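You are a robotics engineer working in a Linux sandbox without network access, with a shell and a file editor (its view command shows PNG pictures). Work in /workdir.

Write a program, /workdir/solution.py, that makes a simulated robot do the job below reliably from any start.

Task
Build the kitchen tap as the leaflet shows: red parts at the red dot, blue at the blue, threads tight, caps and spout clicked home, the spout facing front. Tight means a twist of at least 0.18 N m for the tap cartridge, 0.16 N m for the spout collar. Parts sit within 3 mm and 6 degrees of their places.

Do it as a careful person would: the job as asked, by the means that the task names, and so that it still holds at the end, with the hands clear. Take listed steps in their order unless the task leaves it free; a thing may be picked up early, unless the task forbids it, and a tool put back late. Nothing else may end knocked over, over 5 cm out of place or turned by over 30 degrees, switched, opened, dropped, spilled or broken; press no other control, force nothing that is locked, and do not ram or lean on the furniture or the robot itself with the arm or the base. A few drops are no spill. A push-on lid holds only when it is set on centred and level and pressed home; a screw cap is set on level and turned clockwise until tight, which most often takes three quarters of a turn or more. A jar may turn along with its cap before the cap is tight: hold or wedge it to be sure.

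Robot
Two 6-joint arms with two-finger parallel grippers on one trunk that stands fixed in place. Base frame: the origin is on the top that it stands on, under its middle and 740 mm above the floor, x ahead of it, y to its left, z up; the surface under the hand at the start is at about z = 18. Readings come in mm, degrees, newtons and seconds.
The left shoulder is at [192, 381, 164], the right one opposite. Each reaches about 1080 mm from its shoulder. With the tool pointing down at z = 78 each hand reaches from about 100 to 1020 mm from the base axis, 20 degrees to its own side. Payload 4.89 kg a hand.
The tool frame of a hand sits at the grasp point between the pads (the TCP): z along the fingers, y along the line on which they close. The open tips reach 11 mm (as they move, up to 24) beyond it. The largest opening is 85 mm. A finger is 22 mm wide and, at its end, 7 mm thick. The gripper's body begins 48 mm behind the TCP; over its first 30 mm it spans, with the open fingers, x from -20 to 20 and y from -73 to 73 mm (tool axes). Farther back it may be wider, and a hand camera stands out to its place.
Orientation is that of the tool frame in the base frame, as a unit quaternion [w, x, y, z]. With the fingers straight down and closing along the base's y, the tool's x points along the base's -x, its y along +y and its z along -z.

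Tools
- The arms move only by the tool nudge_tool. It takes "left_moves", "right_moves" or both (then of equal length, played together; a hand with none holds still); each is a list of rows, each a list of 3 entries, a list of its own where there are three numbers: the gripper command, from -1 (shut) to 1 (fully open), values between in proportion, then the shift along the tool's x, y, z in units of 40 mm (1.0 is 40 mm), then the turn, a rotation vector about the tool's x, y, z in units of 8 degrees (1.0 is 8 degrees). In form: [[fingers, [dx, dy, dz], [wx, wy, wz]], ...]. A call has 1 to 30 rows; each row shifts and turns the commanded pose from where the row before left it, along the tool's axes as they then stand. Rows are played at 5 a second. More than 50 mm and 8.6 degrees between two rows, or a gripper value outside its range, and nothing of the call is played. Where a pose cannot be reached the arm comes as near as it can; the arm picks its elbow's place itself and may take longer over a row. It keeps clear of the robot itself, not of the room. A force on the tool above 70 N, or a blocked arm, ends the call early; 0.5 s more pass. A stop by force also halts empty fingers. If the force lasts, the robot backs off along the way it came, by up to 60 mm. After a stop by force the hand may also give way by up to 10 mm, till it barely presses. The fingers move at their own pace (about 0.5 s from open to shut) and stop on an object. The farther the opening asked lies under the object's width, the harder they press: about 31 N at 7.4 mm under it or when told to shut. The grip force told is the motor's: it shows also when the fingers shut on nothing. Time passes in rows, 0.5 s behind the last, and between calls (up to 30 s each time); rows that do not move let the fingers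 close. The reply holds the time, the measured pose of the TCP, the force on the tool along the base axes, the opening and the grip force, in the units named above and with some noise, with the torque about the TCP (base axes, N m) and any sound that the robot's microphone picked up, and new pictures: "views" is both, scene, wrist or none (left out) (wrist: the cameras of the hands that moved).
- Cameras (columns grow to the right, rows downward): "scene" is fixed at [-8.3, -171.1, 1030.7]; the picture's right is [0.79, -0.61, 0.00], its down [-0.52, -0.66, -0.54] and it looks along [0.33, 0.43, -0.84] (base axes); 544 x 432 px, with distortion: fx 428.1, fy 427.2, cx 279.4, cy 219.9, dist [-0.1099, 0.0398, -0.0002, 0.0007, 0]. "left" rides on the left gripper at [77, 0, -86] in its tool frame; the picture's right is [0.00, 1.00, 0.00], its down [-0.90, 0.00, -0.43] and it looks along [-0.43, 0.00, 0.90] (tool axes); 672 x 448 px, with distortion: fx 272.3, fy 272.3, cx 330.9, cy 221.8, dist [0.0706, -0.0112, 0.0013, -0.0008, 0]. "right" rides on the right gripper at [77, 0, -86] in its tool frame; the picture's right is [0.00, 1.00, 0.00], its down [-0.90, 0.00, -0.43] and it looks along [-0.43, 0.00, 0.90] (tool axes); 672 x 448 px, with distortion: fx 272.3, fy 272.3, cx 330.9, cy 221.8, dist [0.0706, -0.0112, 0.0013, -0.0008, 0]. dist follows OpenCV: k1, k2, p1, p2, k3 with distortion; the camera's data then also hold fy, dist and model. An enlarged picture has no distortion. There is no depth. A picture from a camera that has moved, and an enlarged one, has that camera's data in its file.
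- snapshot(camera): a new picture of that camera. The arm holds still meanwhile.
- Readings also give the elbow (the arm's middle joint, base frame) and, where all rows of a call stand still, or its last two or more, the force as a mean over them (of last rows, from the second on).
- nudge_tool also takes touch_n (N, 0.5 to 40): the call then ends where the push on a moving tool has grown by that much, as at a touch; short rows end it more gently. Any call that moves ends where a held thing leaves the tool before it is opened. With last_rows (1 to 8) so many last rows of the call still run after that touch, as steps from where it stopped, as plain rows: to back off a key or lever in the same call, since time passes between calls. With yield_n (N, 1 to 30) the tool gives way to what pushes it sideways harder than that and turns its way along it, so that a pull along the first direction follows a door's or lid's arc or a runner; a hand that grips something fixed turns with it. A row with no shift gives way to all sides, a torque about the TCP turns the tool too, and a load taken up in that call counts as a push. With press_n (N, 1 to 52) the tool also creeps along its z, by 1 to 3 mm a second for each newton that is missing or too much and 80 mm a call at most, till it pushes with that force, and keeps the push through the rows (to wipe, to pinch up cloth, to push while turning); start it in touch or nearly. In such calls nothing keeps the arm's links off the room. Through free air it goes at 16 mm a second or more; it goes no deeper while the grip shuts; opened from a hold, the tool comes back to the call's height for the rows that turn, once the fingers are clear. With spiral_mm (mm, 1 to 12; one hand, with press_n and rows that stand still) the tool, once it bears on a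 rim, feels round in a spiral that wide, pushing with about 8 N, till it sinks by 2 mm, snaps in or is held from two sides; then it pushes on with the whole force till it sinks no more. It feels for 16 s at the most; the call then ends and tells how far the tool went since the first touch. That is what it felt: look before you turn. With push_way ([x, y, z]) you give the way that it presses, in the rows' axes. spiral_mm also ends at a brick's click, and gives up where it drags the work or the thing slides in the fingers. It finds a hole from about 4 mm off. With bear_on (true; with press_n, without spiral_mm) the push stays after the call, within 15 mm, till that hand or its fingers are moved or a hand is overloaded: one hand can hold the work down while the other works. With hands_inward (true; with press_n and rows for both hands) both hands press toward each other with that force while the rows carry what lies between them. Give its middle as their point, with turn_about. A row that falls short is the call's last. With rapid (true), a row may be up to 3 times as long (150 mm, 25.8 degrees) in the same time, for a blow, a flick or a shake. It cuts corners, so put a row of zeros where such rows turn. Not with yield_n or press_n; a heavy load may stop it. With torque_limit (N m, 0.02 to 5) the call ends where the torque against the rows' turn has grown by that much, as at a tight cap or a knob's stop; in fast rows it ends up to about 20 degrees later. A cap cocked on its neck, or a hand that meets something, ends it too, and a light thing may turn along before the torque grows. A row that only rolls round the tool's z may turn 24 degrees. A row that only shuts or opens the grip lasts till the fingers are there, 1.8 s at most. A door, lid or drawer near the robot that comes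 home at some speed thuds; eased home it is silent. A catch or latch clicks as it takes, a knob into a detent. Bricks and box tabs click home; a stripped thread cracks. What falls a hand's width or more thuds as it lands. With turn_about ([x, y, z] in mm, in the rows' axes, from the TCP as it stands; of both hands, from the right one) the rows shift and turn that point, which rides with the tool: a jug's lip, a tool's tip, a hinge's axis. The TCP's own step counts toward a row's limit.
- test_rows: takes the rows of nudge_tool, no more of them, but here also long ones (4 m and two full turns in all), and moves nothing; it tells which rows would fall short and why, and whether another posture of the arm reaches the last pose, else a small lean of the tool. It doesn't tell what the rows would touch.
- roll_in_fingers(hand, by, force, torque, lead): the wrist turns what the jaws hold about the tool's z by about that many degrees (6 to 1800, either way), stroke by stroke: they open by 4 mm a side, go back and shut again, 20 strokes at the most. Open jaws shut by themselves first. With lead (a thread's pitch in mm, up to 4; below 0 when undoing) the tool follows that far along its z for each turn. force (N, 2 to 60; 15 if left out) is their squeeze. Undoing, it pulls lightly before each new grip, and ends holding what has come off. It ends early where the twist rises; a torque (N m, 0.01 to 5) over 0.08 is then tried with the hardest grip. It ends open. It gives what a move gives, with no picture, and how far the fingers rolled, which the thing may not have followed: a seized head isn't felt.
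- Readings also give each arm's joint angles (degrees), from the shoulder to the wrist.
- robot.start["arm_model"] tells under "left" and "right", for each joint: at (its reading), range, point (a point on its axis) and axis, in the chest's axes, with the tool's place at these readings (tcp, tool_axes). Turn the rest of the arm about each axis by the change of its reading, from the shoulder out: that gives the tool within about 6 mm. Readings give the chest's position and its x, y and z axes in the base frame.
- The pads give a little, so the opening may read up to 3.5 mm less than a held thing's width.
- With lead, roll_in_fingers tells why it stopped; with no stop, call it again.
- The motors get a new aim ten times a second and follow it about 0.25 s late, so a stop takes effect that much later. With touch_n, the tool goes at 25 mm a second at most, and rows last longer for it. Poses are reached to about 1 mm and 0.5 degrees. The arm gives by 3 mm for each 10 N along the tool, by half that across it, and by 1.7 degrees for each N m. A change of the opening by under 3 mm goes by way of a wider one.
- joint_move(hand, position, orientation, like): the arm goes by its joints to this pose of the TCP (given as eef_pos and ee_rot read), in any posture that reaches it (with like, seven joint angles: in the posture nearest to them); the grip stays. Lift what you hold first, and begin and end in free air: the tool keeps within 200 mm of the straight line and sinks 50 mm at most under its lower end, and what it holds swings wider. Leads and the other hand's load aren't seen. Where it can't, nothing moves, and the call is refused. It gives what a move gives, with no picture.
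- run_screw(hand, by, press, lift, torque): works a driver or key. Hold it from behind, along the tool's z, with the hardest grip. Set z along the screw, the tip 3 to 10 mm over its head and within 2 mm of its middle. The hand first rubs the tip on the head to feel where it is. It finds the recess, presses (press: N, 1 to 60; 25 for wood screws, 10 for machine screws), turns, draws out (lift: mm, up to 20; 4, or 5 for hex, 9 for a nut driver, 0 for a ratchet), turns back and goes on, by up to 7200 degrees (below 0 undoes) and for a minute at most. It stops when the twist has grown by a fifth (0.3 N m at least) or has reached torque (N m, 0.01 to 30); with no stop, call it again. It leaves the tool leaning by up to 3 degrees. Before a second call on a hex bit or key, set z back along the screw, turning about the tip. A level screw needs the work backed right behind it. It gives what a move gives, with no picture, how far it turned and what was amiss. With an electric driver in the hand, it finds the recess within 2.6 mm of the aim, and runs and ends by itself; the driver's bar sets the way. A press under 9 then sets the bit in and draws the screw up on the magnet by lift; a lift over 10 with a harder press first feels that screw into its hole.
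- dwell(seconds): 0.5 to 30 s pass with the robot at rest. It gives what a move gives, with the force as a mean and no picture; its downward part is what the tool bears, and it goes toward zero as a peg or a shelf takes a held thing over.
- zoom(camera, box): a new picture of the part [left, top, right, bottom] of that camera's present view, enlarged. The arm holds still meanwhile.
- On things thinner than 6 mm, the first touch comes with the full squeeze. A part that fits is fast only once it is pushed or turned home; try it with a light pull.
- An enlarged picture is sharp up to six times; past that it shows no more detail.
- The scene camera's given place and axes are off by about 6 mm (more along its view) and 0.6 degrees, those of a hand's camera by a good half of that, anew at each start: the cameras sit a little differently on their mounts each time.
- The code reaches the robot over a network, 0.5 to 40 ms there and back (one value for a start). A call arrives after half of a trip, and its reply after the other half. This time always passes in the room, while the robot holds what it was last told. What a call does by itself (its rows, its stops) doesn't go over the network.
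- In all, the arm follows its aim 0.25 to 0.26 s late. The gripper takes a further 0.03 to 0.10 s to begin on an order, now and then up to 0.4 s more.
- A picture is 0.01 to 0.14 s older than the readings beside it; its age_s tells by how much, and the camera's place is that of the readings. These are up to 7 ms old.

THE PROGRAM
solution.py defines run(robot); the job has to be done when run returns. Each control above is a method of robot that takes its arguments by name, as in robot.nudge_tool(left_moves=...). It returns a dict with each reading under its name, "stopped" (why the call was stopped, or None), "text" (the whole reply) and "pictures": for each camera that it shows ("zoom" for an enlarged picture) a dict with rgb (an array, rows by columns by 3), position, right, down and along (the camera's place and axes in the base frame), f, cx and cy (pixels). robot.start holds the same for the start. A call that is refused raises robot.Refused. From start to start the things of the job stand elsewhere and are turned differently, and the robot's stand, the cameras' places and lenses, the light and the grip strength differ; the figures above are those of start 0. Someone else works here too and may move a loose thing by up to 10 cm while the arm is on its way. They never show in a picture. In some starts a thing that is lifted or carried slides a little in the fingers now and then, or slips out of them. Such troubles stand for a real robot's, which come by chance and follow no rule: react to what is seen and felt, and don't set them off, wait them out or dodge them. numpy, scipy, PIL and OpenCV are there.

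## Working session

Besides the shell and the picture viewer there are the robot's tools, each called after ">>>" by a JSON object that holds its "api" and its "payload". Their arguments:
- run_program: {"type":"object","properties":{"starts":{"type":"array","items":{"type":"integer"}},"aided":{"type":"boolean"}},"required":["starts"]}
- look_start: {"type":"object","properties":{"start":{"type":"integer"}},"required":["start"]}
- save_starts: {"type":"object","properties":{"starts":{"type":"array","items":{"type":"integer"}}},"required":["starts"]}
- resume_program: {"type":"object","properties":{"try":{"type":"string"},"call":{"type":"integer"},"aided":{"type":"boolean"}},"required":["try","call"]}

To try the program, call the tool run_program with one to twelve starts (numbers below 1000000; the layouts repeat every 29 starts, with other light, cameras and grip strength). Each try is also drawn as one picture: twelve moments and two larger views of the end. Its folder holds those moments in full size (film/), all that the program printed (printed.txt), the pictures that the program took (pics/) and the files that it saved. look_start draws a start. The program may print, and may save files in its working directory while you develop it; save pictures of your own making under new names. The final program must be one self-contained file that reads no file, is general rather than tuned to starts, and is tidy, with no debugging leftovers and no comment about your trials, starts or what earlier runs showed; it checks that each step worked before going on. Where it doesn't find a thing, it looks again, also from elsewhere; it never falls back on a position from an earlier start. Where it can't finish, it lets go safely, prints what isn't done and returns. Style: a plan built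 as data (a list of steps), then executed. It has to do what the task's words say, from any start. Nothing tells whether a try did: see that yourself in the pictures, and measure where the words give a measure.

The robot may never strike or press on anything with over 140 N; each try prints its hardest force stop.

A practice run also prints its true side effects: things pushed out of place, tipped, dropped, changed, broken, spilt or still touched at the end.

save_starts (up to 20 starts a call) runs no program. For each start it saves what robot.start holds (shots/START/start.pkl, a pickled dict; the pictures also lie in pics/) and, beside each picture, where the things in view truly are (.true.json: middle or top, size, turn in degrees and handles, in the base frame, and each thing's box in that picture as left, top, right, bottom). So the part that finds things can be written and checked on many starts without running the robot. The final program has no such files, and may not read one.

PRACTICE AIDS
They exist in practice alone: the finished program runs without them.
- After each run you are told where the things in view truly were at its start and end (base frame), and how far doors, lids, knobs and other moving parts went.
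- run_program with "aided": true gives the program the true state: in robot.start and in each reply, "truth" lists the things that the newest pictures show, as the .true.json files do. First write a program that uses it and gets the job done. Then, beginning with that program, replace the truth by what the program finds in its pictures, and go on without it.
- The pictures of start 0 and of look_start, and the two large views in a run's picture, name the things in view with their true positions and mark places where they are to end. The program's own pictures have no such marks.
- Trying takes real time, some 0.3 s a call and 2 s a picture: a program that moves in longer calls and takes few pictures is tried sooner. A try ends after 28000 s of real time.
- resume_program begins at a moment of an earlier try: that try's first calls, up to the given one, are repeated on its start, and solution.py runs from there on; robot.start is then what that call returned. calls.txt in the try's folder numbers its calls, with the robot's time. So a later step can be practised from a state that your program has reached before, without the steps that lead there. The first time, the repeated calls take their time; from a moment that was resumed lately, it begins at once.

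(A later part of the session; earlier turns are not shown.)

```bash
cd /workdir/dev; cat p3_arm.py p4_parts.py
```

```text
# ---------------------------------------------------------------------------------------------
# The arms' geometry
# ---------------------------------------------------------------------------------------------

FULL_OPENING, PAD_HALF = 85.0, 11.0
ROOM, TRAVEL_HEIGHT = 12.0, 150.0  # the gap to keep while travelling, and the least height
CAMERA_POLE = [post(55, 0, 1000)]


def tip_reach(opening):
    """How far the finger tips reach beyond the TCP; they swing forward as they close."""
    return np.sqrt(57.5 ** 2 - (opening / 2 - 5.7) ** 2) - 33.0


def finger_solids(opening):
    """Boxes in the tool frame that cover what the fingers hide from the camera."""
    half, tip = opening / 2, tip_reach(opening)
    pieces = [(PAD_HALF, 0, 7, tip - 10, tip), (PAD_HALF, 0, 14, tip - 38, tip - 7),
              (20, -2, 36, -70, tip - 36)]
    return [box((-x, x), (side * (half + inner), side * (half + outer)), zs)
            for x, inner, outer, *zs in pieces for side in (-1, 1)]


@cache
def hand_balls(opening):
    """Balls in the tool frame that cover the fingers closely and the rest with some margin."""
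    half, tip = opening / 2, tip_reach(opening)
    section = [(0, 0), (3.5, 0), (7, 0), (0, 5), (11.5, 7), (0, 11), (13.5, 12), (0, 18),
               (13.5, 19), (0, 26), (13.5, 27), (0, 34), (14, 35)]
    balls = [(84, 0, -102, 32), (55, 0, -118, 22)]
    balls += [(0, 0, z, 43) for z in (-118, -145, -175, -205)]
    for side in (-1, 1):
        balls += [(x, side * (half + out), tip - back, 0)
                  for out, back in section for x in np.linspace(-PAD_HALF, PAD_HALF, 5)]
        knuckle, crank = np.array([half + 25, tip - 51]), np.array([60, 1.8 * tip - 108])
        links = [(half + 8, tip - 46), knuckle, (knuckle + crank) / 2, crank,
                 (half / 2 + 10, tip / 2 - 62), (0, -74), (22, -78), (36, -90)]
        balls += [(x, side * y, z, 11.5) for y, z in links for x in (-10, 10)]
        balls += [(side * 14, y, -92, 22) for y in (-16, 16)]
    return np.array(balls, float)


def steps_between(start, goal, stride=13.0):
    change = inverse(start) @ goal
    return max(norm(origin(change)) / stride, norm(turn_vector(change)) / 2.6)


def straight(start, goal, stride=13.0):
    """Evenly spaced poses on the straight way to the goal."""
    change, count = inverse(start) @ goal, int(np.ceil(steps_between(start, goal, stride) - 1e-6))
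    return [start @ shift(*origin(change) * share) @ turn(*turn_vector(change) * share)
            for share in np.linspace(0, 1, count + 1)[1:]]


class Arm:
    """Kinematics of one arm, in the elbow-up posture."""

    def __init__(self, name, start):
        model = start["arm_model"][name]
        points = np.array(model["point"] + [model["tcp"]]) + start["chest position"]
        across = unit(points[1] - points[0])
        flat = points - np.outer((points - points[0]) @ across, across)
        self.name, self.base, self.side = name, points[0], np.sign(model["axis"][0][2])
        self.upper, self.fore = norm(flat[3] - flat[1]), norm(flat[4] - flat[3])
        self.offset = (points[5] - points[0]) @ across
        self.link = abs((points[7] - points[5]) @ model["axis"][5])
        self.hand = np.sqrt(norm(points[7] - points[5]) ** 2 - self.link ** 2)
        self.limits = np.delete(model["range"], 2, axis=0) + [3, -3]

    def plane(self, swing):
        """The directions along the arm's plane and across it, towards the wrist's side."""
        cos, sin = np.cos(swing), np.sin(swing)
        return np.array([cos, sin, 0]), self.side * np.array([-sin, cos, 0])

    def joints_for(self, tool):
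        """The joint angles that give this pose of the tool, or None."""
        x, y, z = tool[:3, :3].T
        wrist = origin(tool) - self.hand * z - self.base
        if norm(wrist[:2]) < self.offset + 5:
            return None
        swing = np.radians(heading(wrist)) - self.side * np.arcsin(self.offset / norm(wrist[:2]))
        ahead, across = self.plane(swing)
        lean = np.arctan2(z @ ahead, z[2]) % (2 * np.pi) - np.pi / 2
        link = np.sin(lean) * ahead + np.cos(lean) * UP
        out, high = (wrist - self.link * link) @ np.array([ahead, UP]).T
        cos = (out ** 2 + high ** 2 - self.upper ** 2 - self.fore ** 2) / (2 * self.upper * self.fore)
        if not -1 < cos < 0.97 or abs(z @ across) > 0.9:
            return None
        elbow = np.arccos(cos)
        shoulder = np.arctan2(out, high) - np.arctan2(self.fore * np.sin(elbow),
                                                      self.upper + self.fore * cos)
        joints = np.degrees([self.side * swing, shoulder, elbow,
                             shoulder + elbow + np.pi / 2 - lean, np.arccos(z @ across),
                             self.side * np.arctan2(y @ link, -x @ link)])
        joints[0] = wrapped(joints[0])
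        return joints if np.all((joints > self.limits[:, 0]) & (joints < self.limits[:, 1])) else None

    def links(self, joints):
        """The tool's pose, the places of elbow and wrist joints, and the shoulder's axis."""
        q = np.radians(joints)
        ahead, across = self.plane(self.side * q[0])
        lean = q[1] + q[2] + np.pi / 2 - q[3]
        upper, fore, link, down = (np.sin(a) * ahead + np.cos(a) * UP
                                   for a in (q[1], q[1] + q[2], lean, lean + np.pi / 2))
        chain = self.base + np.cumsum([self.upper * upper, self.fore * fore, self.offset * across,
                                       self.link * link], axis=0)
        z = np.sin(q[4]) * down + np.cos(q[4]) * across
        axes = np.column_stack([-link, np.cross(link, z), z])
        return pose_of(chain[3] + self.hand * z, axes) @ turn(z=self.side * joints[5]), chain, across

    def trunk(self, joints):
        """Solids for the arm's foot, shoulder and upper arm."""
        _, chain, across = self.links(joints)
        side = self.offset * across
        return [post(78, 0, 25, *self.base[:2]), post(64, 0, self.base[2] + 70, *self.base[:2]),
                rod(self.base, self.base + 1.55 * side, 66),
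                rod(self.base + side, chain[0] + side, 56)]

    def gap(self, tool, load, obstacles):
        """How clear the arm and its load (balls in the tool frame) are; -inf if out of reach."""
        joints = self.joints_for(tool)
        if joints is None:
            return -np.inf
        load = carry_balls(tool, load)
        load_gap = obstacles.gap(load)
        if load_gap < -5:
            return load_gap
        chain = self.links(joints)[1]
        if Obstacles(self.trunk(joints)).gap(np.vstack([load, [*chain[2], 82]])) < 15:
            return -np.inf
        forearm = np.vstack([np.linspace(a, b, 6) for a, b in zip(chain, chain[1:])])
        return min(load_gap, obstacles.gap(as_balls(forearm, 60)))

    def swing(self, start, goal):
        """Closely spaced poses along the way on which all joints turn evenly."""
        ends = self.joints_for(start), self.joints_for(goal)
        if ends[0] is None or ends[1] is None:
            return straight(start, goal)
        rough = [self.links(joints)[0] for joints in np.linspace(*ends, 9)]
        count = int(np.ceil(8.3 * max(map(steps_between, rough, rough[1:]))))
        return [self.links(joints)[0] for joints in np.linspace(*ends, count + 1)[1:]]

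    def routes(self, start, goal, load, obstacles):
        """The ways to the goal that keep clear, from the lowest, with one pose for each row."""
        room = min(ROOM, self.gap(goal, load, obstacles) - 1)
        room_at_start = min(room, self.gap(start, load, obstacles) - 1.5)
        far = norm((origin(goal) - origin(start))[:2]) > 40
        top = max(start[2, 3], goal[2, 3], far * TRAVEL_HEIGHT)
        for height in top + np.array([0, 25, 50, 80, 120, 170, 230, 300]):
            first, last = (shift(z=height - end[2, 3]) @ end for end in (start, goal))
            legs = [straight(start, first), self.swing(first, last), straight(last, goal)]
            if room > 0 and all(self.gap(pose, load, obstacles) >= needed for leg, needed
                                in zip(legs, (room_at_start, room, room)) for pose in leg):
                yield [pose for leg in legs for pose in leg[::-3][::-1] + leg[-1:]] + [goal] * 2


# ---------------------------------------------------------------------------------------------
# Moving, gripping and looking with one hand
# ---------------------------------------------------------------------------------------------

MOST_ROWS, ROW_SHIFT, ROW_TURN = 30, 40.0, 8.0
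CAMERA_DOWN = pose_of(axes=np.array([[0.0, 1, 0], [1, 0, 0], [0, 0, -1]]))


class Hand(Arm):
    """An arm of the robot, with its gripper and its camera."""

    def __init__(self, name, robot):
        super().__init__(name, robot.start)
        self.robot, self.reading = robot, robot.start
        self.lens = robot.start["pictures"][name]
        axes = np.column_stack([self.lens[axis] for axis in ("right", "down", "along")])
        camera = pose_of(self.lens["position"], Rotation.from_matrix(axes).as_matrix())
        self.mount = inverse(self.pose) @ camera
        self.aim, self.opening = self.pose, FULL_OPENING
        self.clicked = False

    def read(self, quantity):
        return np.array(self.reading[f"{self.name}_{quantity}"])

    @property
    def pose(self):
        axes = Rotation.from_quat(np.roll(self.read("ee_rot"), -1)).as_matrix()
        return pose_of(self.read("eef_pos"), axes)

    @property
    def width(self):
        return float(self.read("width"))

    @property
    def joints(self):
        return np.delete(self.read("joint angles"), 2)

    def ask(self, tool, **arguments):
        try:
            return getattr(self.robot, tool)(**arguments)
        except self.robot.Refused as refusal:
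            raise Trouble(f"the robot refused: {refusal}") from refusal

    def act(self, tool, **arguments):
        """Runs one of the robot's moving tools, and tells why it stopped early, if it did."""
        self.reading = self.ask(tool, **arguments)
        self.clicked |= bool(re.search("heard:.*(snap|click)", self.reading["text"]))
        return self.reading["stopped"]

    def moves(self, poses):
        steps = [inverse(before) @ after for before, after in zip([self.aim] + poses, poses)]
        fingers = float(np.clip(2 * self.opening / FULL_OPENING - 1, -1, 1))
        rows = np.round([[origin(s) / ROW_SHIFT, turn_vector(s) / ROW_TURN] for s in steps], 6)
        return {f"{self.name}_moves": [[fingers, *row] for row in rows.tolist()]}

    def reaches(self, poses):
        """Whether the robot finds the way through these poses within its reach."""
        stride = int(np.ceil(len(poses) / MOST_ROWS))
        return "fall short" not in self.ask("test_rows", **self.moves(poses[::-stride][::-1]))["text"]

    def follow(self, poses, **options):
        """Goes through the poses, one in each row."""
        for first in range(0, len(poses), MOST_ROWS):
            batch = poses[first:first + MOST_ROWS]
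            stopped = self.act("nudge_tool", **self.moves(batch), **options)
            self.aim = batch[-1]
            if stopped or steps_between(self.pose, self.aim) > 1:
                self.aim = self.pose
                raise Trouble(stopped or "the arm did not get there")

    def slide(self, goal, touch):
        """Moves slowly in a straight line, unless something pushes back with touch newtons."""
        self.follow(straight(self.aim, goal, stride=6) + [goal], touch_n=touch)

    def settle(self, goal):
        """Makes a short move as exactly as the arm can."""
        self.aim = goal
        quaternion = np.roll(Rotation.from_matrix(goal[:3, :3]).as_quat(), 1)
        stopped = self.act("joint_move", hand=self.name, position=origin(goal).tolist(),
                           orientation=quaternion.tolist(), like=self.read("joint angles").tolist())
        self.act("dwell", seconds=0.5)
        if stopped:
            self.aim = self.pose
            raise Trouble(stopped)

    def set_opening(self, opening):
        self.opening = opening
        self.follow([self.aim])

    def press(self, force, way=-UP, **options):
        """Creeps along the way until the tool bears with this force and goes no farther."""
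        for _ in range(4):
            before = origin(self.pose)
            self.act("nudge_tool", **self.moves([self.aim] * 6), press_n=force,
                     push_way=(way @ self.pose[:3, :3]).tolist(), **options)
            self.aim = self.pose
            if options or self.reading["stopped"] or (origin(self.pose) - before) @ way < 0.4:
                break

    def roll(self, pitch, torque):
        """Turns what the fingers hold clockwise for a while, and tells whether it became tight."""
        stopped = self.act("roll_in_fingers", hand=self.name, by=1800, lead=pitch, torque=torque)
        self.aim, self.opening = self.pose, self.width
        return "rose to the torque" in (stopped or "")

    def aimed_at(self, target, distance, pitch, yaw):
        """The pose of the tool that points the camera at the target; pitch 0 is straight down."""
        camera = shift(*target) @ turn(z=yaw) @ turn(y=-pitch) @ shift(z=distance) @ CAMERA_DOWN
        return camera @ inverse(self.mount)

    def frame_for(self, points):
        """The box of the camera's present view that takes in these points."""
        local = carry(inverse(self.pose @ self.mount), points)
        rays = local[:, :2] / np.maximum(local[:, 2:], 1)
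        spread = np.minimum((rays ** 2).sum(1, keepdims=True), 2.5)
        rays *= 1 + self.lens["dist"][0] * spread + self.lens["dist"][1] * spread ** 2
        pixels = rays * self.lens["f"] + [self.lens["cx"], self.lens["cy"]]
        whole = np.array(self.lens["rgb"].shape[1::-1])
        size = whole * np.clip((np.ptp(pixels, axis=0) / whole).max(), 1 / 6, 1)
        corner = np.clip((pixels.min(0) + pixels.max(0) - size) / 2, 0, whole - size)
        return [int(edge) for edge in (*corner, *(corner + size))]

    def look(self, points):
        picture = self.ask("zoom", camera=self.name, box=self.frame_for(points))["pictures"]["zoom"]
        own = placed(self.pose, finger_solids(self.width)) + self.trunk(self.joints)
        return View(picture, self.pose, self.mount, own)


# ---------------------------------------------------------------------------------------------
# The parts, and what is known of the work station
# ---------------------------------------------------------------------------------------------

ALL_ROUND, CROSSWISE, DIAGONAL = range(0, 360, 15), range(0, 360, 90), range(45, 360, 90)
UPRIGHT = [np.eye(4)]
TOPPLED = [turn(y=180)] + [turn(z=yaw) @ turn(y=90) for yaw in range(0, 360, 20)]

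# Where the pads may close on a part: its width there, the heights between which they should touch,
# the lowest height for their tips, the hand's possible turns, and the distance from the part's
# axis. A band without a height for the tips only serves to lay the part aside.
Band = namedtuple("Band", "width low high tips yaws x", defaults=(None, ALL_ROUND, 0))
Thread = namedtuple("Thread", "pitch torque")


@dataclass(frozen=True, eq=False)
class Kind:
    """A kind of part. Its heights on the tap: just clear of it, pushed on, and fully home."""
    name: str
    shape: Shape
    bands: list
    entry: float
    seat: float
    home: float
    rests: list  # how it usually lies
    odd_rests: list  # how it may lie after a fall
    yaws: range = ALL_ROUND  # how it may be turned on the tap
    push: float = 6.0
    squeeze: float = 8.0
    thread: Thread = None


def cartridge_kind(colour):
    lying = [turn(z=yaw) @ turn(y=tilt) for tilt in (100, 77) for yaw in range(0, 360, 12)]
    bands = [Band(23, 35, 42, 34), Band(8, 52, 62, 44.5), Band(30, 20, 22)]
    return Kind(f"{colour} cartridge", cartridge_shape(colour), bands,
                entry=103, seat=90.4, home=83, rests=UPRIGHT + lying, odd_rests=[],
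                thread=Thread(pitch=2, torque=0.26))


def cap_kind(colour):
    return Kind(f"{colour} cap", cap_shape(colour), [Band(20.5, 5, 12, 3.5), Band(20.5, 3, 12)],
                entry=159, seat=145.5, home=145.5, rests=UPRIGHT, odd_rests=TOPPLED, push=14)


WASHER = Kind("washer", washer_shape(), [Band(31.6, 0.5, 2.5, -2.5)],
              entry=104.1, seat=104.1, home=100, rests=UPRIGHT, odd_rests=[], push=3, squeeze=5)
SHROUD = Kind("shroud", shroud_shape(), [Band(39, 8, 17, 6.5), Band(39, 4, 14)],
              entry=159, seat=103.6, home=103.6, rests=UPRIGHT, odd_rests=TOPPLED)
HANDLE = Kind("handle", handle_shape(), [Band(58, 6, 12, 3.5, CROSSWISE)],
              entry=159, seat=130, home=130, rests=[turn(z=yaw) for yaw in range(0, 90, 10)],
              odd_rests=[], yaws=DIAGONAL)
COLLAR = Kind("collar", collar_shape(), [Band(41.5, 9, 17, 7.5), Band(41.5, 4, 14)],
              entry=108, seat=100.3, home=94, rests=UPRIGHT, odd_rests=TOPPLED,
              thread=Thread(pitch=1.5, torque=0.24))
SPOUT = Kind("spout", spout_shape(), [Band(21, 140, 160, 136, [0], x=6)],
             entry=146, seat=112, home=112, rests=[], odd_rests=[], yaws=[180], push=16)
CARTRIDGE = {colour: cartridge_kind(colour) for colour in ("red", "blue")}
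CAP = {colour: cap_kind(colour) for colour in ("red", "blue")}
PORTS = {"red": PORT_OFFSET, "blue": -PORT_OFFSET, "middle": 0.0}

# A kind comes before those that could be mistaken for a piece of it.
SEARCH_ORDER = [*CARTRIDGE.values(), COLLAR, HANDLE, WASHER, SHROUD, *CAP.values()]


@dataclass(eq=False)
class Part:
    kind: Kind
    pose: np.ndarray

    @property
    def middle(self):
        return carry(self.pose, self.kind.shape.middle)

    @property
    def bottom(self):
        return carry(self.pose, self.kind.shape.hull)[:, 2].min()

    @property
    def solids(self):
        return placed(self.pose, self.kind.shape.solids)

    def surroundings(self, margin):
        """The corners of a space round the part."""
        return self.middle + np.vstack([np.eye(3), -np.eye(3)]) * (self.kind.shape.radius + margin)


def resting(kind, pose, floor):
    """The pose set down on the floor; a slight tilt is taken for none."""
    tilt = tilt_of(pose)
    if tilt < 3:
        axes = turn(z=heading(pose[:3, 0]) if kind.shape.period else 0)
    else:
        axes = pose if kind.shape.period else turn(z=heading(pose[:3, 2])) @ turn(y=tilt)
    pose = pose_of(carry(pose, kind.shape.middle), axes) @ shift(*-kind.shape.middle)
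    return shift(z=floor - Part(kind, pose).bottom) @ pose


class Station:
    """Where the tap stands, which parts lie loose, and which are on the tap."""

    def __init__(self, tap):
        self.tap, self.loose, self.built = tap, [], {}

    def on_port(self, port, height):
        return self.tap @ shift(0, PORTS[port], height)

    def in_holder(self, yaw):
        """The pose of the spout that stands in its holder, where it leans towards its outlet."""
        return shift(*carry(self.tap, SPOUT_HOLDER)) @ turn(z=yaw) @ turn(y=2.3)

    def solids(self, without=None):
        parts = [part for part in [*self.loose, *self.built.values()] if part is not without]
        return placed(self.tap, FIXTURES) + CAMERA_POLE + [s for part in parts for s in part.solids]

    def may_rest(self, places, floor):
        """At which of these places the middle of a part could be that lies on this floor."""
        x, y, _ = carry(inverse(self.tap), places).T
        over = Obstacles(placed(self.tap, SUPPORTS)).distances(places * [1, 1, 0] + (floor + 2) * UP)
        taken = placed(self.tap, UPRIGHTS) + [solid for part in self.loose for solid in part.solids]
        free = Obstacles(taken).distances(places).min(0) > 4
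        return free & (abs(over.min(0) - 2) < 1.5) & (abs(y) < 480) & (x > -400) & (x < 260)

    def free_spots(self, count):
        """The places on the board that have the most room round them."""
        places = carry(self.tap, list(product(range(-100, 101, 20), range(-200, 201, 20), [BOARD_TOP])))
        things = placed(self.tap, UPRIGHTS + BLOCK + PEGS) + [s for p in self.loose for s in p.solids]
        room = Obstacles(things).distances(places + 20 * UP).min(0)
        for _ in range(count):
            spot = places[np.argmax(room)]
            room = np.minimum(room, norm(places - spot, axis=1) / 3)
            yield spot


# ---------------------------------------------------------------------------------------------
# Planning how to take a part and how to set it down
# ---------------------------------------------------------------------------------------------

HOVER = 80.0  # how far the hand stands back from a part to look at it
LEAST_GAP, GOOD_GAP = 1.2, 6.0
RELEASE_PLAY = 9.0  # how much the fingers open to let go

Hold = namedtuple("Hold", "cost band tool")
Grasp = namedtuple("Grasp", "cost band tool opening")
Placing = namedtuple("Placing", "cost tool")
Target = namedtuple("Target", "seats rise")  # the poses that will do, and the way down to them


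def cheapest(*choices):
    return min(choices, key=lambda choice: choice.cost)


def tip_poses(band, lean):
    """Where the middle of the finger tips could be, in the part's frame, with the hand leaning."""
    leaning, side = turn(y=lean) @ DOWN, -1 if lean < 0 else 1
    if band.tips is None:
        return [shift(z=(band.low + band.high) / 2) @ leaning @ shift(x, 0, depth)
                for x in (0, -4, 4) for depth in (4, 7)]
    return [shift(side * overhang, 0, band.tips) @ leaning @ shift(side * PAD_HALF)
            for overhang in (11, 9, 7, 5, 3, 1, -0.5, -2, -3.5, -5, -7) if abs(lean) <= 100]


def holds(band, leans):
    """Poses of the tool in the part's frame in which the pads cover the band well."""
    line = np.linspace((0, 0, band.low), (0, 0, band.high), 7)
    for tips in (tips for lean in leans for tips in tip_poses(band, lean)):
        x, _, z = carry(inverse(tips), line).T
        cover = np.clip(np.minimum(PAD_HALF - abs(x), -z) / 4, 0, 1).mean()
        if cover > 0.6:
            yield Hold(25 * (1 - cover) + abs(x.mean()) / 2 + 100 / band.width, band,
                       shift(band.x) @ tips @ shift(z=-tip_reach(band.width)))


def lean_cost(tool):
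    lean = np.degrees(np.arccos(np.clip(-tool[2, 2], -1, 1)))
    return lean / 10 + (lean / 15) ** 2


class Planner:
    """Weighs poses of the hand among the solids round it; barred poses have been found wanting."""

    def __init__(self, hand, solids, barred):
        self.hand, self.obstacles, self.barred = hand, Obstacles(solids), barred

    def strain(self, tool):
        """A cost that favours an upright hand, an unturned wrist and the hand's present turn."""
        joints = self.hand.joints_for(tool)
        if joints is None or any(alike(tool, pose, 15) for pose in self.barred):
            return np.inf
        return lean_cost(tool) + abs(joints[5]) / 60 + 2 * (not alike(tool, self.hand.aim, 200))

    def crowding(self, stations):
        """A cost that grows as the hand, in these (pose, opening), comes closer to things."""
        least = GOOD_GAP
        for tool, opening in stations:
            least = min(least, self.hand.gap(tool, hand_balls(opening), self.obstacles))
            if least < LEAST_GAP:
                return np.inf
        return (GOOD_GAP - least) ** 2 / 2 + GOOD_GAP - least

    def placing(self, target, held, width):
        """The best pose of the tool that brings the held part down on the target."""
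        tools = [seat @ inverse(held) for seat in target.seats]
        best = Placing(np.inf, None)
        for strain, tool in sorted(zip(map(self.strain, tools), tools), key=lambda pair: pair[0]):
            if strain + 1 < best.cost:
                way = [(shift(z=up) @ tool, round(width + RELEASE_PLAY))
                       for up in np.linspace(3, target.rise + HOVER, 4)]
                best = cheapest(best, Placing(strain + self.crowding(way), tool))
        return best

    def grasp(self, part, bands, target):
        """The best way to take the part by one of the bands so that it can go on the target."""
        leans = {side * lean for lean in (*range(0, 180, 10), round(tilt_of(part.pose)))
                 for side in (-1, 1)}
        options = [(hold, part.pose @ turn(z=yaw) @ hold.tool)
                   for band in bands for hold in holds(band, leans) for yaw in band.yaws]
        placings, best = {}, Grasp(np.inf, None, None, None)
        for hold, tool in sorted(options, key=lambda option: option[0].cost + lean_cost(option[1])):
            width, cost = hold.band.width, hold.cost + placings.get(id(hold), 0)
            if tool[2, 2] > -0.4 or cost + lean_cost(tool) >= best.cost:
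                continue
            lift = [(shift(z=up) @ tool, width) for up in (0, 30, 60)]
            for opening, extra in ((width + 13, 0), (width + 7, 5)):
                approach = [(tool @ shift(z=-back), opening) for back in (0, 12, 25, 50, HOVER)]
                taking = self.strain(tool) + extra
                if cost + taking < best.cost:
                    taking += self.crowding(lift[:1] + approach + lift[1:])
                if cost + taking < best.cost:
                    if id(hold) not in placings:
                        placings[id(hold)] = self.placing(target, inverse(hold.tool), width).cost
                    best = cheapest(best, Grasp(hold.cost + placings[id(hold)] + taking, hold.band,
                                                tool, opening))
        return best
```

```bash
cd /workdir/dev; cat p5_task.py wrap.py mk.sh
```

```text
# ---------------------------------------------------------------------------------------------
# Getting about and finding things
# ---------------------------------------------------------------------------------------------

PARKING = shift(300, -680, 420) @ DOWN
UNEXPLORED = [box((-2000, 2000), (-2000, 2000), (0, 270))]
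LOOKOUTS = [(380, 320), (420, 0), (380, 640), (620, 320), (420, -250)]
CALIBRATION_VIEWS = [(240, 0, 0), (260, 30, 75), (250, 45, 35), (250, 45, -35), (260, 30, -75)]
SURVEY_VIEWS = [(545, 12, 0), (500, 20, 55), (500, 20, -55)]  # distance, pitch and yaw
LIKELY, SURE = 0.36, 0.66  # how well a part has to match from afar, and from close by


class Scout:
    """Moves the working hand about and keeps track of where things are."""

    def __init__(self, robot, wanted):
        self.hand, self.idle_hand = Hand("left", robot), Hand("right", robot)
        self.wanted = wanted  # (kind, port) for each part of the tap
        self.station = None
        self.held = None  # the part in the fingers, with its pose in the tool frame
        self.mistaken = []  # matches from afar that a closer look did not bear out

    def way_to(self, goal, onward=()):
        """A clear way to the goal from which the onward poses are in reach, or None."""
        hand, load = self.hand, hand_balls(round(self.hand.width))
        if self.held:
            load = np.vstack([load, as_balls(carry(self.held.pose, self.held.kind.shape.hull))])
        solids = self.station.solids() if self.station else UNEXPLORED + CAMERA_POLE
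        routes = hand.routes(hand.aim, goal, load, Obstacles(solids))
        return next((way for way in islice(routes, 0, 5, 2) if hand.reaches([*way, *onward])), None)

    def face(self, target, distance, pitch, yaw):
        """Points the camera at the target, from this side or from the nearest that is open."""
        for farther, tip, swivel in product((1, 1.25), (0, -12, 12, -24), (0, 30, -30, 60, -60)):
            way = self.way_to(self.hand.aimed_at(target, farther * distance, pitch + tip, yaw + swivel))
            if way:
                return self.hand.follow(way)
        raise Trouble("the camera cannot be brought to see the place")

    def park_idle_hand(self):
        hand = self.idle_hand
        height = max(PARKING[2, 3], hand.aim[2, 3])
        raised = shift(z=height - hand.aim[2, 3]) @ hand.aim
        hand.follow(straight(hand.aim, raised) + hand.swing(raised, PARKING)[::-3][::-1])

    def find_tap(self):
        for x, y in LOOKOUTS:
            self.face((x, y, BOARD_TOP), 580, 10, 0)
            tap = spot_tap(self.hand.look(list(product((x - 230, x + 140), (y - 380, y + 380), [DOT_TOP]))))
            if tap is not None:
                self.station = Station(tap)
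                return self.find_spout()
        raise Trouble("the tap's body is not in sight")

    def find_spout(self):
        """Looks how the spout stands in its holder."""
        station = self.station
        station.loose = [part for part in station.loose if part.kind is not SPOUT]
        above = carry(station.tap, SPOUT_HOLDER + 100 * UP)
        self.face(above, 420, 15, -30)
        views = [self.hand.look(above + 140 * np.vstack([np.eye(3), -np.eye(3)]))]
        guesses = [Match(views[0].agreement(views[0].sketch(SPOUT.shape, pose), pose[None], 4).prod(), pose)
                   for pose in map(station.in_holder, range(0, 360, 6))]
        match = best_of(fit(views, SPOUT.shape, guess.pose, (4, 4, 1, 0.5, 0.5, 4), station.solids())
                        for guess in sorted(guesses, key=lambda guess: -guess.score)[:3])
        note("spout", match.score, heading(match.pose[:3, 0]))
        if match.score > LIKELY:
            station.loose.append(Part(SPOUT, station.in_holder(heading(match.pose[:3, 0]))))

    def calibrate(self):
        """Finds out exactly how the camera sits on the hand and where the tap is."""
        hand, station = self.hand, self.station
        first_guess, sightings = (hand.mount, station.tap), []
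        marked = [*product((-65, -15), (-112, 112), [DOT_TOP]), (25, 0, THREAD_TOP)]
        for viewpoint in [(480, 10, 0), *CALIBRATION_VIEWS]:
            self.face(carry(station.tap, (-30, 0, DOT_TOP)), *viewpoint)
            view = hand.look(carry(station.tap, marked))
            for shape, place in LANDMARKS:
                pose = station.tap @ shift(*place)
                match = fit([view], shape, pose, (3, 3, 5, 0, 0, 0), placed(station.tap, DECK + SIDE_PORTS),
                            axes=along(view.eye, origin(pose))[:3, :3])
                if match.score > SURE:
                    seen = carry(inverse(view.camera), origin(match.pose))
                    sightings.append((view.tool, place, seen[:2] / seen[2]))
            if sightings:
                hand.mount, station.tap, misses = solve_mount(sightings, *first_guess)
        if len(sightings) < 9 or np.median(misses) > 0.4:
            raise Trouble("the camera could not be calibrated on the tap")
        note("calibrated", len(sightings), np.median(misses), misses.max(), origin(station.tap), heading(station.tap[:3, 0]))

    def survey(self, viewpoint, thorough_for=None):
        """Looks over the work station for all small parts that are not on the tap yet."""
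        station, views = self.station, []
        for side in (-1, 1):
            self.face(carry(station.tap, (30, side * 190, BOARD_TOP)), *viewpoint)
            views += [self.hand.look(carry(station.tap, list(product(xs, (-40 * side, 420 * side), [BOARD_TOP]))))
                      for xs in ((-120, 170), (-360, -70))]
        missing = Counter(kind for kind, port in self.wanted if (kind, port) not in station.built)
        station.loose = [part for part in station.loose if part.kind not in SEARCH_ORDER]
        for kind in filter(missing.get, SEARCH_ORDER):
            rests, floors = kind.rests, USUAL_FLOORS
            if kind is thorough_for:
                rests, floors = rests + kind.odd_rests, FLOORS
            for match in search(views, kind.shape, rests, floors, station, missing[kind] + 3):
                part = Part(kind, match.pose)
                rivals = station.loose + [other for other in self.mistaken if other.kind is kind]
                if (missing[kind] and match.score > LIKELY
                        and all(norm(part.middle - other.middle) > 14 for other in rivals)):
                    station.loose.append(part)
                    missing[kind] -= 1
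                    note("  seen", kind.name, match.score, part.middle, tilt_of(part.pose))

    def measure(self, part, views):
        """Corrects the pose of a loose part, and tells whether the views really show it."""
        kind, blockers = part.kind, self.station.solids(without=part)
        if kind is SPOUT:
            match = fit(views, kind.shape, part.pose, (2, 2, 1, 0.5, 0.5, 3), blockers)
            outlet = carry(match.pose @ on_arch(150), (0, 0, 0))
            part.pose = self.station.in_holder(heading(outlet - carry(self.station.tap, SPOUT_HOLDER)))
            note("measure", kind.name, match.score, heading(part.pose[:3, 0]), origin(match.pose) - origin(part.pose))
            return match.score > LIKELY
        floor = FLOORS[np.argmin(abs(FLOORS - part.bottom))]
        match = fit(views, kind.shape, part.pose, (2.5, 2.5, 0.3, 10, 10, 6), blockers, floor=floor, rounds=20)
        note("measure", kind.name, match.score, carry(match.pose, kind.shape.middle), tilt_of(match.pose), floor)
        if match.score > SURE:
            part.pose = resting(kind, match.pose, floor)
        return match.score > SURE

    def find(self, kind, near):
        """A loose part of this kind, and the close view that shows it."""
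        station, surveys = self.station, iter(SURVEY_VIEWS)
        while True:
            known = [part for part in station.loose if part.kind is kind]
            if known:
                part = min(known, key=lambda part: norm(part.middle - near))
                self.face(part.middle, 210 + kind.shape.radius, 0, 0)
                view = self.hand.look(part.surroundings(15))
                if self.measure(part, [view]):
                    return part, view
                station.loose.remove(part)
                self.mistaken.append(part)
            viewpoint = next(surveys, None)
            if viewpoint is None:
                self.mistaken = []
                raise Trouble(f"no {kind.name} is to be seen")
            if kind is SPOUT:
                self.find_spout()
            else:
                self.survey(viewpoint, thorough_for=kind)


# ---------------------------------------------------------------------------------------------
# Building
# ---------------------------------------------------------------------------------------------

class Builder(Scout):
    """Takes the parts and fits them on the tap."""

    def planner(self, without=None):
        return Planner(self.hand, self.station.solids(without), self.barred)

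    def __init__(self, robot, wanted):
        super().__init__(robot, wanted)
        self.barred = []  # poses of the tool that were out of reach or did not work

    def plan_taking(self, part, target):
        """A grasp and its target: the given one, else a spot where the part can be taken better."""
        kind, planner = part.kind, self.planner(without=part)
        fitting = [band for band in kind.bands if band.tips is not None]
        grasp = planner.grasp(part, fitting, target)
        if grasp.band:
            return grasp, target
        tilts = [0] if tilt_of(part.pose) < 60 else [100 if kind.thread and kind is not COLLAR else 90]
        for spot, tilt, yaw in product(self.station.free_spots(3), tilts, range(180, 540, 60)):
            pose = shift(*spot) @ turn(z=yaw) @ turn(y=tilt) @ shift(*-kind.shape.middle)
            aside = Target([resting(kind, pose, BOARD_TOP)], 0)
            if not kind.shape.period:
                aside = Target([aside.seats[0] @ turn(z=roll) for roll in (0, 180)], 0)
            if planner.grasp(Part(kind, aside.seats[0]), fitting, target).band:
                grasp = planner.grasp(part, kind.bands, aside)
                if grasp.band:
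                    return grasp, aside
        raise Trouble(f"there is no way to take the {kind.name}")

    def take(self, kind, target):
        """Picks up a part of this kind, and tells which target it is held for."""
        hand = self.hand
        part, overview = self.find(kind, origin(target.seats[0]))
        looks = 0
        for _ in range(12):
            grasp, goal = self.plan_taking(part, target)
            hover = grasp.tool @ shift(z=-HOVER)
            note("grasp", grasp.cost, grasp.band.width, grasp.opening, 180 - tilt_of(grasp.tool), 180 - tilt_of(inverse(part.pose) @ grasp.tool), goal is target)
            if looks and alike(hand.aim, hover, 12):
                break
            way = self.way_to(hover, onward=[grasp.tool])
            if not way:
                self.barred.append(grasp.tool)
                continue
            hand.opening = grasp.opening
            hand.follow(way)
            looks += 1
            if not self.measure(part, [overview, hand.look(part.surroundings(15))]):
                raise Trouble(f"the {kind.name} is no longer where it was")
        else:
            raise Trouble(f"the {kind.name} is out of reach")
        if hand.opening != grasp.opening:
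            hand.set_opening(grasp.opening)
        hand.settle(grasp.tool @ shift(z=10 - HOVER))
        hand.slide(grasp.tool @ shift(z=-4), touch=8)
        hand.settle(grasp.tool)
        off = origin(inverse(hand.pose) @ grasp.tool)
        hand.set_opening(max(0, grasp.band.width - kind.squeeze))
        note("closed", hand.width, grasp.band.width, off, hand.read("ft_force"), hand.read("grip_force"))
        if abs(hand.width - grasp.band.width) > 3:
            self.barred.append(grasp.tool)
            raise Trouble(f"the fingers did not close on the {kind.name}")
        self.held, self.grip = Part(kind, shift(off[0], 0, off[2]) @ inverse(grasp.tool) @ part.pose), hand.width
        self.station.loose.remove(part)
        hand.slide(shift(z=PLUG_LENGTH + 12 if kind is SPOUT else 18) @ hand.aim, touch=20)
        return goal

    def check_hold(self):
        """Looks how the part sits between the fingers."""
        hand, kind = self.hand, self.held.kind
        if hand.width < self.grip - 3:
            raise Trouble(f"the {kind.name} slipped out of the fingers")
        part = Part(kind, hand.pose @ self.held.pose)
        view = hand.look(part.surroundings(10))
        sway = 30 / kind.shape.radius
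        firm, slid = (fit([view], kind.shape, part.pose, (mm, 0.3, mm, sway / 3, mm * sway, 0.5), [],
                          axes=hand.pose[:3, :3], rounds=20) for mm in (0.6, 4))
        for match in firm, slid:
            change = inverse(hand.pose) @ match.pose
            note("in hand", kind.name, match.score, carry(change, kind.shape.middle) - self.held.middle, turn_vector(change @ inverse(self.held.pose)))
        match = slid if slid.score > firm.score + 0.04 else firm
        if match.score < LIKELY:
            raise Trouble(f"the {kind.name} is not to be seen between the fingers")
        self.held.pose = inverse(hand.pose) @ match.pose

    def bring_over(self, target):
        """Carries the held part to just above the target."""
        hand, looks = self.hand, 0
        for _ in range(12):
            tool = self.planner().placing(target, self.held.pose, self.grip).tool
            if tool is None:
                break
            above = shift(z=target.rise + 20) @ tool
            if looks and alike(hand.aim, above, 6):
                return hand.settle(shift(z=target.rise + 3) @ tool)
            way = self.way_to(above, onward=[tool])
            if not way:
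                self.barred.append(tool)
                continue
            hand.follow(way)
            self.check_hold()
            looks += 1
        raise Trouble(f"the {self.held.kind.name} cannot be brought to its place")

    def push_on(self, target, force):
        """Pushes the held part down on the target, feeling round for the way in if need be."""
        hand = self.hand

        def excess():
            return (hand.pose @ self.held.pose)[2, 3] - target.seats[0][2, 3]

        note("over", origin(hand.pose @ self.held.pose) - origin(target.seats[0]), 180 - tilt_of(hand.pose))
        hand.clicked = False
        hand.press(force)
        note("pressed", excess(), hand.clicked, hand.read("ft_force"))
        if excess() > 2:
            hand.press(force, spiral_mm=3)
            hand.press(force)
            note("spiral", excess(), hand.clicked, hand.read("ft_force"))
        if excess() > 2:
            raise Trouble(f"the {self.held.kind.name} stopped {excess():.0f} mm short of its seat")

    def let_go(self):
        """Opens the fingers, and tells where the part was left."""
        part, self.held = Part(self.held.kind, self.hand.pose @ self.held.pose), None
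        self.hand.set_opening(self.grip + RELEASE_PLAY)
        return part

    def back_off(self):
        self.hand.aim = self.hand.pose
        self.hand.follow(straight(self.hand.aim, shift(z=HOVER) @ self.hand.aim, stride=10))

    def set_on(self, kind, port):
        """Fetches a part and pushes it on its port, and keeps hold of it."""
        seat = self.station.on_port(port, kind.seat)
        target = Target([seat @ turn(z=yaw) for yaw in kind.yaws], kind.entry - kind.seat)
        for _ in range(3):
            if not self.held:
                self.goal = self.take(kind, target)
            self.bring_over(self.goal)
            if self.goal.seats[0][2, 3] == seat[2, 3]:
                return self.push_on(target, kind.push)
            self.push_on(self.goal, 3)
            self.station.loose.append(self.let_go())
            self.back_off()
        raise Trouble(f"the {kind.name} cannot be taken in a way that fits")

    def inspect(self, kind, port):
        """Steps back and looks whether the part sits where it should."""
        part = self.station.built[kind, port]
        part.pose = self.station.on_port(port, kind.home) @ turn(z=kind.yaws[0])
        self.back_off()
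        self.hand.follow([self.hand.aim] * 2)
        view = self.hand.look(part.surroundings(10))
        match = fit([view], kind.shape, part.pose, (1.5, 1.5, 1.5, 4, 4, 4), self.station.solids(without=part))
        change = inverse(part.pose) @ match.pose
        note("inspect", kind.name, match.score, origin(change), turn_vector(change))

    def place(self, kind, port):
        self.set_on(kind, port)
        self.station.built[kind, port] = self.let_go()
        self.inspect(kind, port)

    def click_in(self, kind, port):
        self.set_on(kind, port)
        if not self.hand.clicked:
            self.hand.press(25)
        if not self.hand.clicked:
            raise Trouble(f"the {kind.name} did not click")
        self.station.built[kind, port] = self.let_go()
        self.inspect(kind, port)

    def start_thread(self, kind, port):
        self.set_on(kind, port)
        self.station.built[kind, port] = self.let_go()

    def tighten(self, kind, port):
        hand, part, band = self.hand, self.station.built[kind, port], kind.bands[0]
        seat = self.station.on_port(port, min(kind.seat, part.pose[2, 3] + 1))
        held = inverse(shift(z=band.tips + tip_reach(band.width)) @ DOWN)
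        tool = self.planner(without=part).placing(Target([seat @ turn(z=yaw) for yaw in ALL_ROUND], 0), held, band.width).tool
        if not alike(hand.pose, tool, 4):
            self.back_off()
            hand.opening = band.width + 13
            way = self.way_to(shift(z=60) @ tool, onward=[tool])
            if not way:
                self.barred.append(tool)
                raise Trouble(f"the {kind.name} is out of reach")
            hand.follow(way)
            hand.settle(shift(z=50) @ tool)
            hand.slide(shift(z=3) @ tool, touch=8)
        hand.settle(tool)
        hand.set_opening(band.width - kind.squeeze)
        note("regrip", hand.width, hand.read("ft_force"))
        hand.press(kind.push)
        for _ in range(4):
            note("before roll", (hand.pose @ held)[2, 3])
            tight = hand.roll(*kind.thread)
            part.pose = self.station.on_port(port, (hand.pose @ held)[2, 3])
            note("rolled", tight, part.pose[2, 3], hand.reading["text"].split("\n")[-4:])
            if tight:
                return self.inspect(kind, port)
        raise Trouble(f"the {kind.name} does not become tight")

    def recover(self):
        """Brings the hand into the open after an action has failed."""
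        hand = self.hand
        hand.act("dwell", seconds=1)
        hand.aim = hand.pose
        if self.held and hand.width < self.grip - 3:
            self.held = None
        if not self.held:
            hand.set_opening(min(FULL_OPENING, hand.width + RELEASE_PLAY * (hand.read("grip_force") > 3)))
        if hand.pose[2, 3] < 330:
            self.back_off()


def note(*words):
    pass


# ---------------------------------------------------------------------------------------------
# The plan
# ---------------------------------------------------------------------------------------------

Step = namedtuple("Step", "action arguments", defaults=((),))
SIDES = ("red", "blue")
PLAN = [
    Step(Builder.park_idle_hand),
    Step(Builder.find_tap),
    Step(Builder.calibrate),
    *[Step(Builder.place, (WASHER, side)) for side in SIDES],
    *[Step(action, (CARTRIDGE[side], side))
      for side in SIDES for action in (Builder.start_thread, Builder.tighten)],
    *[Step(Builder.place, (SHROUD, side)) for side in SIDES],
    *[Step(Builder.place, (HANDLE, side)) for side in SIDES],
    *[Step(Builder.click_in, (CAP[side], side)) for side in SIDES],
    Step(Builder.start_thread, (COLLAR, "middle")),
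    Step(Builder.tighten, (COLLAR, "middle")),
    Step(Builder.click_in, (SPOUT, "middle")),
]
ATTEMPTS = 5


def described(step):
    words = step.action.__name__.replace("_", " ")
    return "{}: {.name} ({} port)".format(words, *step.arguments) if step.arguments else words


def carry_out(builder, step):
    """Tries the step until it works, and tells whether it did."""
    for attempt in range(ATTEMPTS):
        try:
            note("==", described(step))
            if attempt:
                builder.recover()
            step.action(builder, *step.arguments)
            return True
        except Trouble as trouble:
            print(f"{described(step)}: {trouble}")
            note("TROUBLE", trouble)
    return False


def run(robot):
    builder = Builder(robot, {step.arguments for step in PLAN if step.arguments})
    for number, step in enumerate(PLAN):
        if not carry_out(builder, step):
            print("Not done:", "; ".join(map(described, PLAN[number:])))
            return
    print("The tap is built.")


# ---- development wrapper ----
import pickle as _pk, time as _tm, traceback as _tb
_run = run
_S = {'clock': 0, 'n': 0, 'pics': 0}
def _f(w):
    if isinstance(w, np.ndarray): return str(np.round(w, 2).tolist()).replace(' ', '')
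    if isinstance(w, (float, np.floating)): return '%.2f' % w
    return str(w)
def note(*words):
    with open('log.txt', 'a') as f: f.write('%d %.0f p%d ' % (_S['n'], _S['clock'], _S['pics'] - 1) + ' '.join(map(_f, words)) + '\n')
_ask, _look = Hand.ask, Hand.look
def _ask2(self, tool, **a):
    _S['n'] += 1
    try: r = _ask(self, tool, **a)
    except Trouble as e: note('REFUSED', tool, e); raise
    _S['clock'] = r.get('clock', _S['clock']); h = self.name
    extra = [l for l in r['text'].split('\n') if not l.startswith(('left', 'right', 'chest', 'clock', 'stops so far'))]
    with open('trace.txt', 'a') as f:
        f.write('%d %.1f %s %s ' % (_S['n'], _S['clock'], tool, {k: (len(v) if 'moves' in k else v) for k, v in a.items() if k not in ('like', 'orientation', 'hand', 'position', 'push_way', 'camera', 'box')}) + ' '.join(str(r.get(h + '_' + k, '')).replace(' ', '') for k in ('eef_pos', 'ft_force', 'wrist_torque', 'width', 'grip_force', 'joint angles')) + ' ' + (str(extra)[:400] if tool != 'zoom' else '') + '\n')
    if tool == 'test_rows' and 'short' in r['text']: note('short', r['text'][:200].replace('\n', ' '))
    if 'heard' in r['text']: note([l for l in extra if 'heard' in l])
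    if tool == 'zoom': _S['last'] = r
    return r
def _look2(self, points):
    v = _look(self, points); r = _S.pop('last'); p = dict(r['pictures']['zoom']); p['png'] = cv2.imencode('.png', p.pop('rgb'))[1]
    with open('views.pkl', 'ab') as f: _pk.dump(dict(picture=p, tool=v.tool, mount=self.mount, w=self.width, joints=self.joints, truth=r.get('truth'), n=_S['n']), f)
    _S['pics'] += 1
    return v
Hand.ask, Hand.look = _ask2, _look2
_fit = fit
def fit(views, shape, pose, spread, blockers, *a, **k):
    m = _fit(views, shape, pose, spread, blockers, *a, **k)
    name = [q.name for q in SEARCH_ORDER + [SPOUT] if q.shape is shape]
    if name and k.get('rounds') != 12:
        with open('fits.pkl', 'ab') as f: _pk.dump(dict(pic=_S['pics'] - 1, nviews=len(views), kind=name[0], prior=pose, spread=spread, score=m.score, pose=m.pose), f)
    return m
def run(robot):
    t0 = _tm.process_time()
    try: _run(robot)
    finally: print('clock', _S['clock'], 'calls', _S['n'], 'pics', _S['pics'], 'cpu', round(_tm.process_time() - t0))
cd /workdir/dev; cat p1_base.py p2_vision.py p3_arm.py p4_*.py p5_*.py > t.py; cat t.py wrap.py $1 > ../solution.py
```

```bash
cd /workdir; ls runs; ls runs/016*; cat runs/016*s0/log.txt 2>/dev/null | cut -c1-220; cat dev/show.py
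```

```text
002_start1
004_start0
005_start0
006_start0
007_start0
008_start0
009_start0
010_start0
011_start0
011_start29
011_start58
012_start1
012_start7
013_start10
013_start11
013_start13
013_start2
013_start20
013_start23
013_start26
013_start28
013_start3
013_start5
013_start6
013_start8
014_start20
014_start8
015_start20
016_start0
016_start10
runs/016_start0:
calls.txt
film
film.png
fits.pkl
log.txt
pics
printed.txt
solution.py
trace.txt
views.pkl

runs/016_start10:
calls.txt
film
film.png
fits.pkl
log.txt
pics
printed.txt
solution.py
trace.txt
views.pkl
from ev import *
import glob
KINDS={k.name:k for k in SEARCH_ORDER+[SPOUT]}
def many(f):
    o=[]
    with open(f,'rb') as h:
        while True:
            try: o.append(pickle.load(h))
            except EOFError: return o
def folder(r): return glob.glob('/workdir/runs/'+r.replace('s','_start'))[0]
@cache
def getviews(r):
    return many(folder(r)+'/views.pkl')
def getview(r,k,mount=None):
    v=dict(getviews(r)[k]); v['picture']=dict(v['picture']); v['picture']['rgb']=cv2.imdecode(v['picture']['png'],1); return v,mkview(v,mount)
if __name__=='__main__':
    ims=[];lab=[];raw=sys.argv[1]=='raw'
    for a in sys.argv[1+raw:]:
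        r,ks=a.split(':')
        for k in map(int,ks.split(',')):
            v,V=getview(r,k)
            if raw: ims.append(v['picture']['rgb']); lab.append(f'{r} {k}'); continue
            F=[f for f in many(folder(r)+'/fits.pkl') if f['pic']==k]
            for tag,f,p in [('prior',F[0],F[0]['prior'])]+[('%.2f'%f['score'],f,f['pose']) for f in F[-2:]]:
                ims.append(draw(V,v['picture']['rgb'],KINDS[f['kind']].shape,p,[],size=400)); lab.append(f'{r} {k} {tag}')
    sheet(ims,2 if raw and len(ims)<5 else 3,(.9 if len(ims)<5 else .62) if raw else 1,lab)
```

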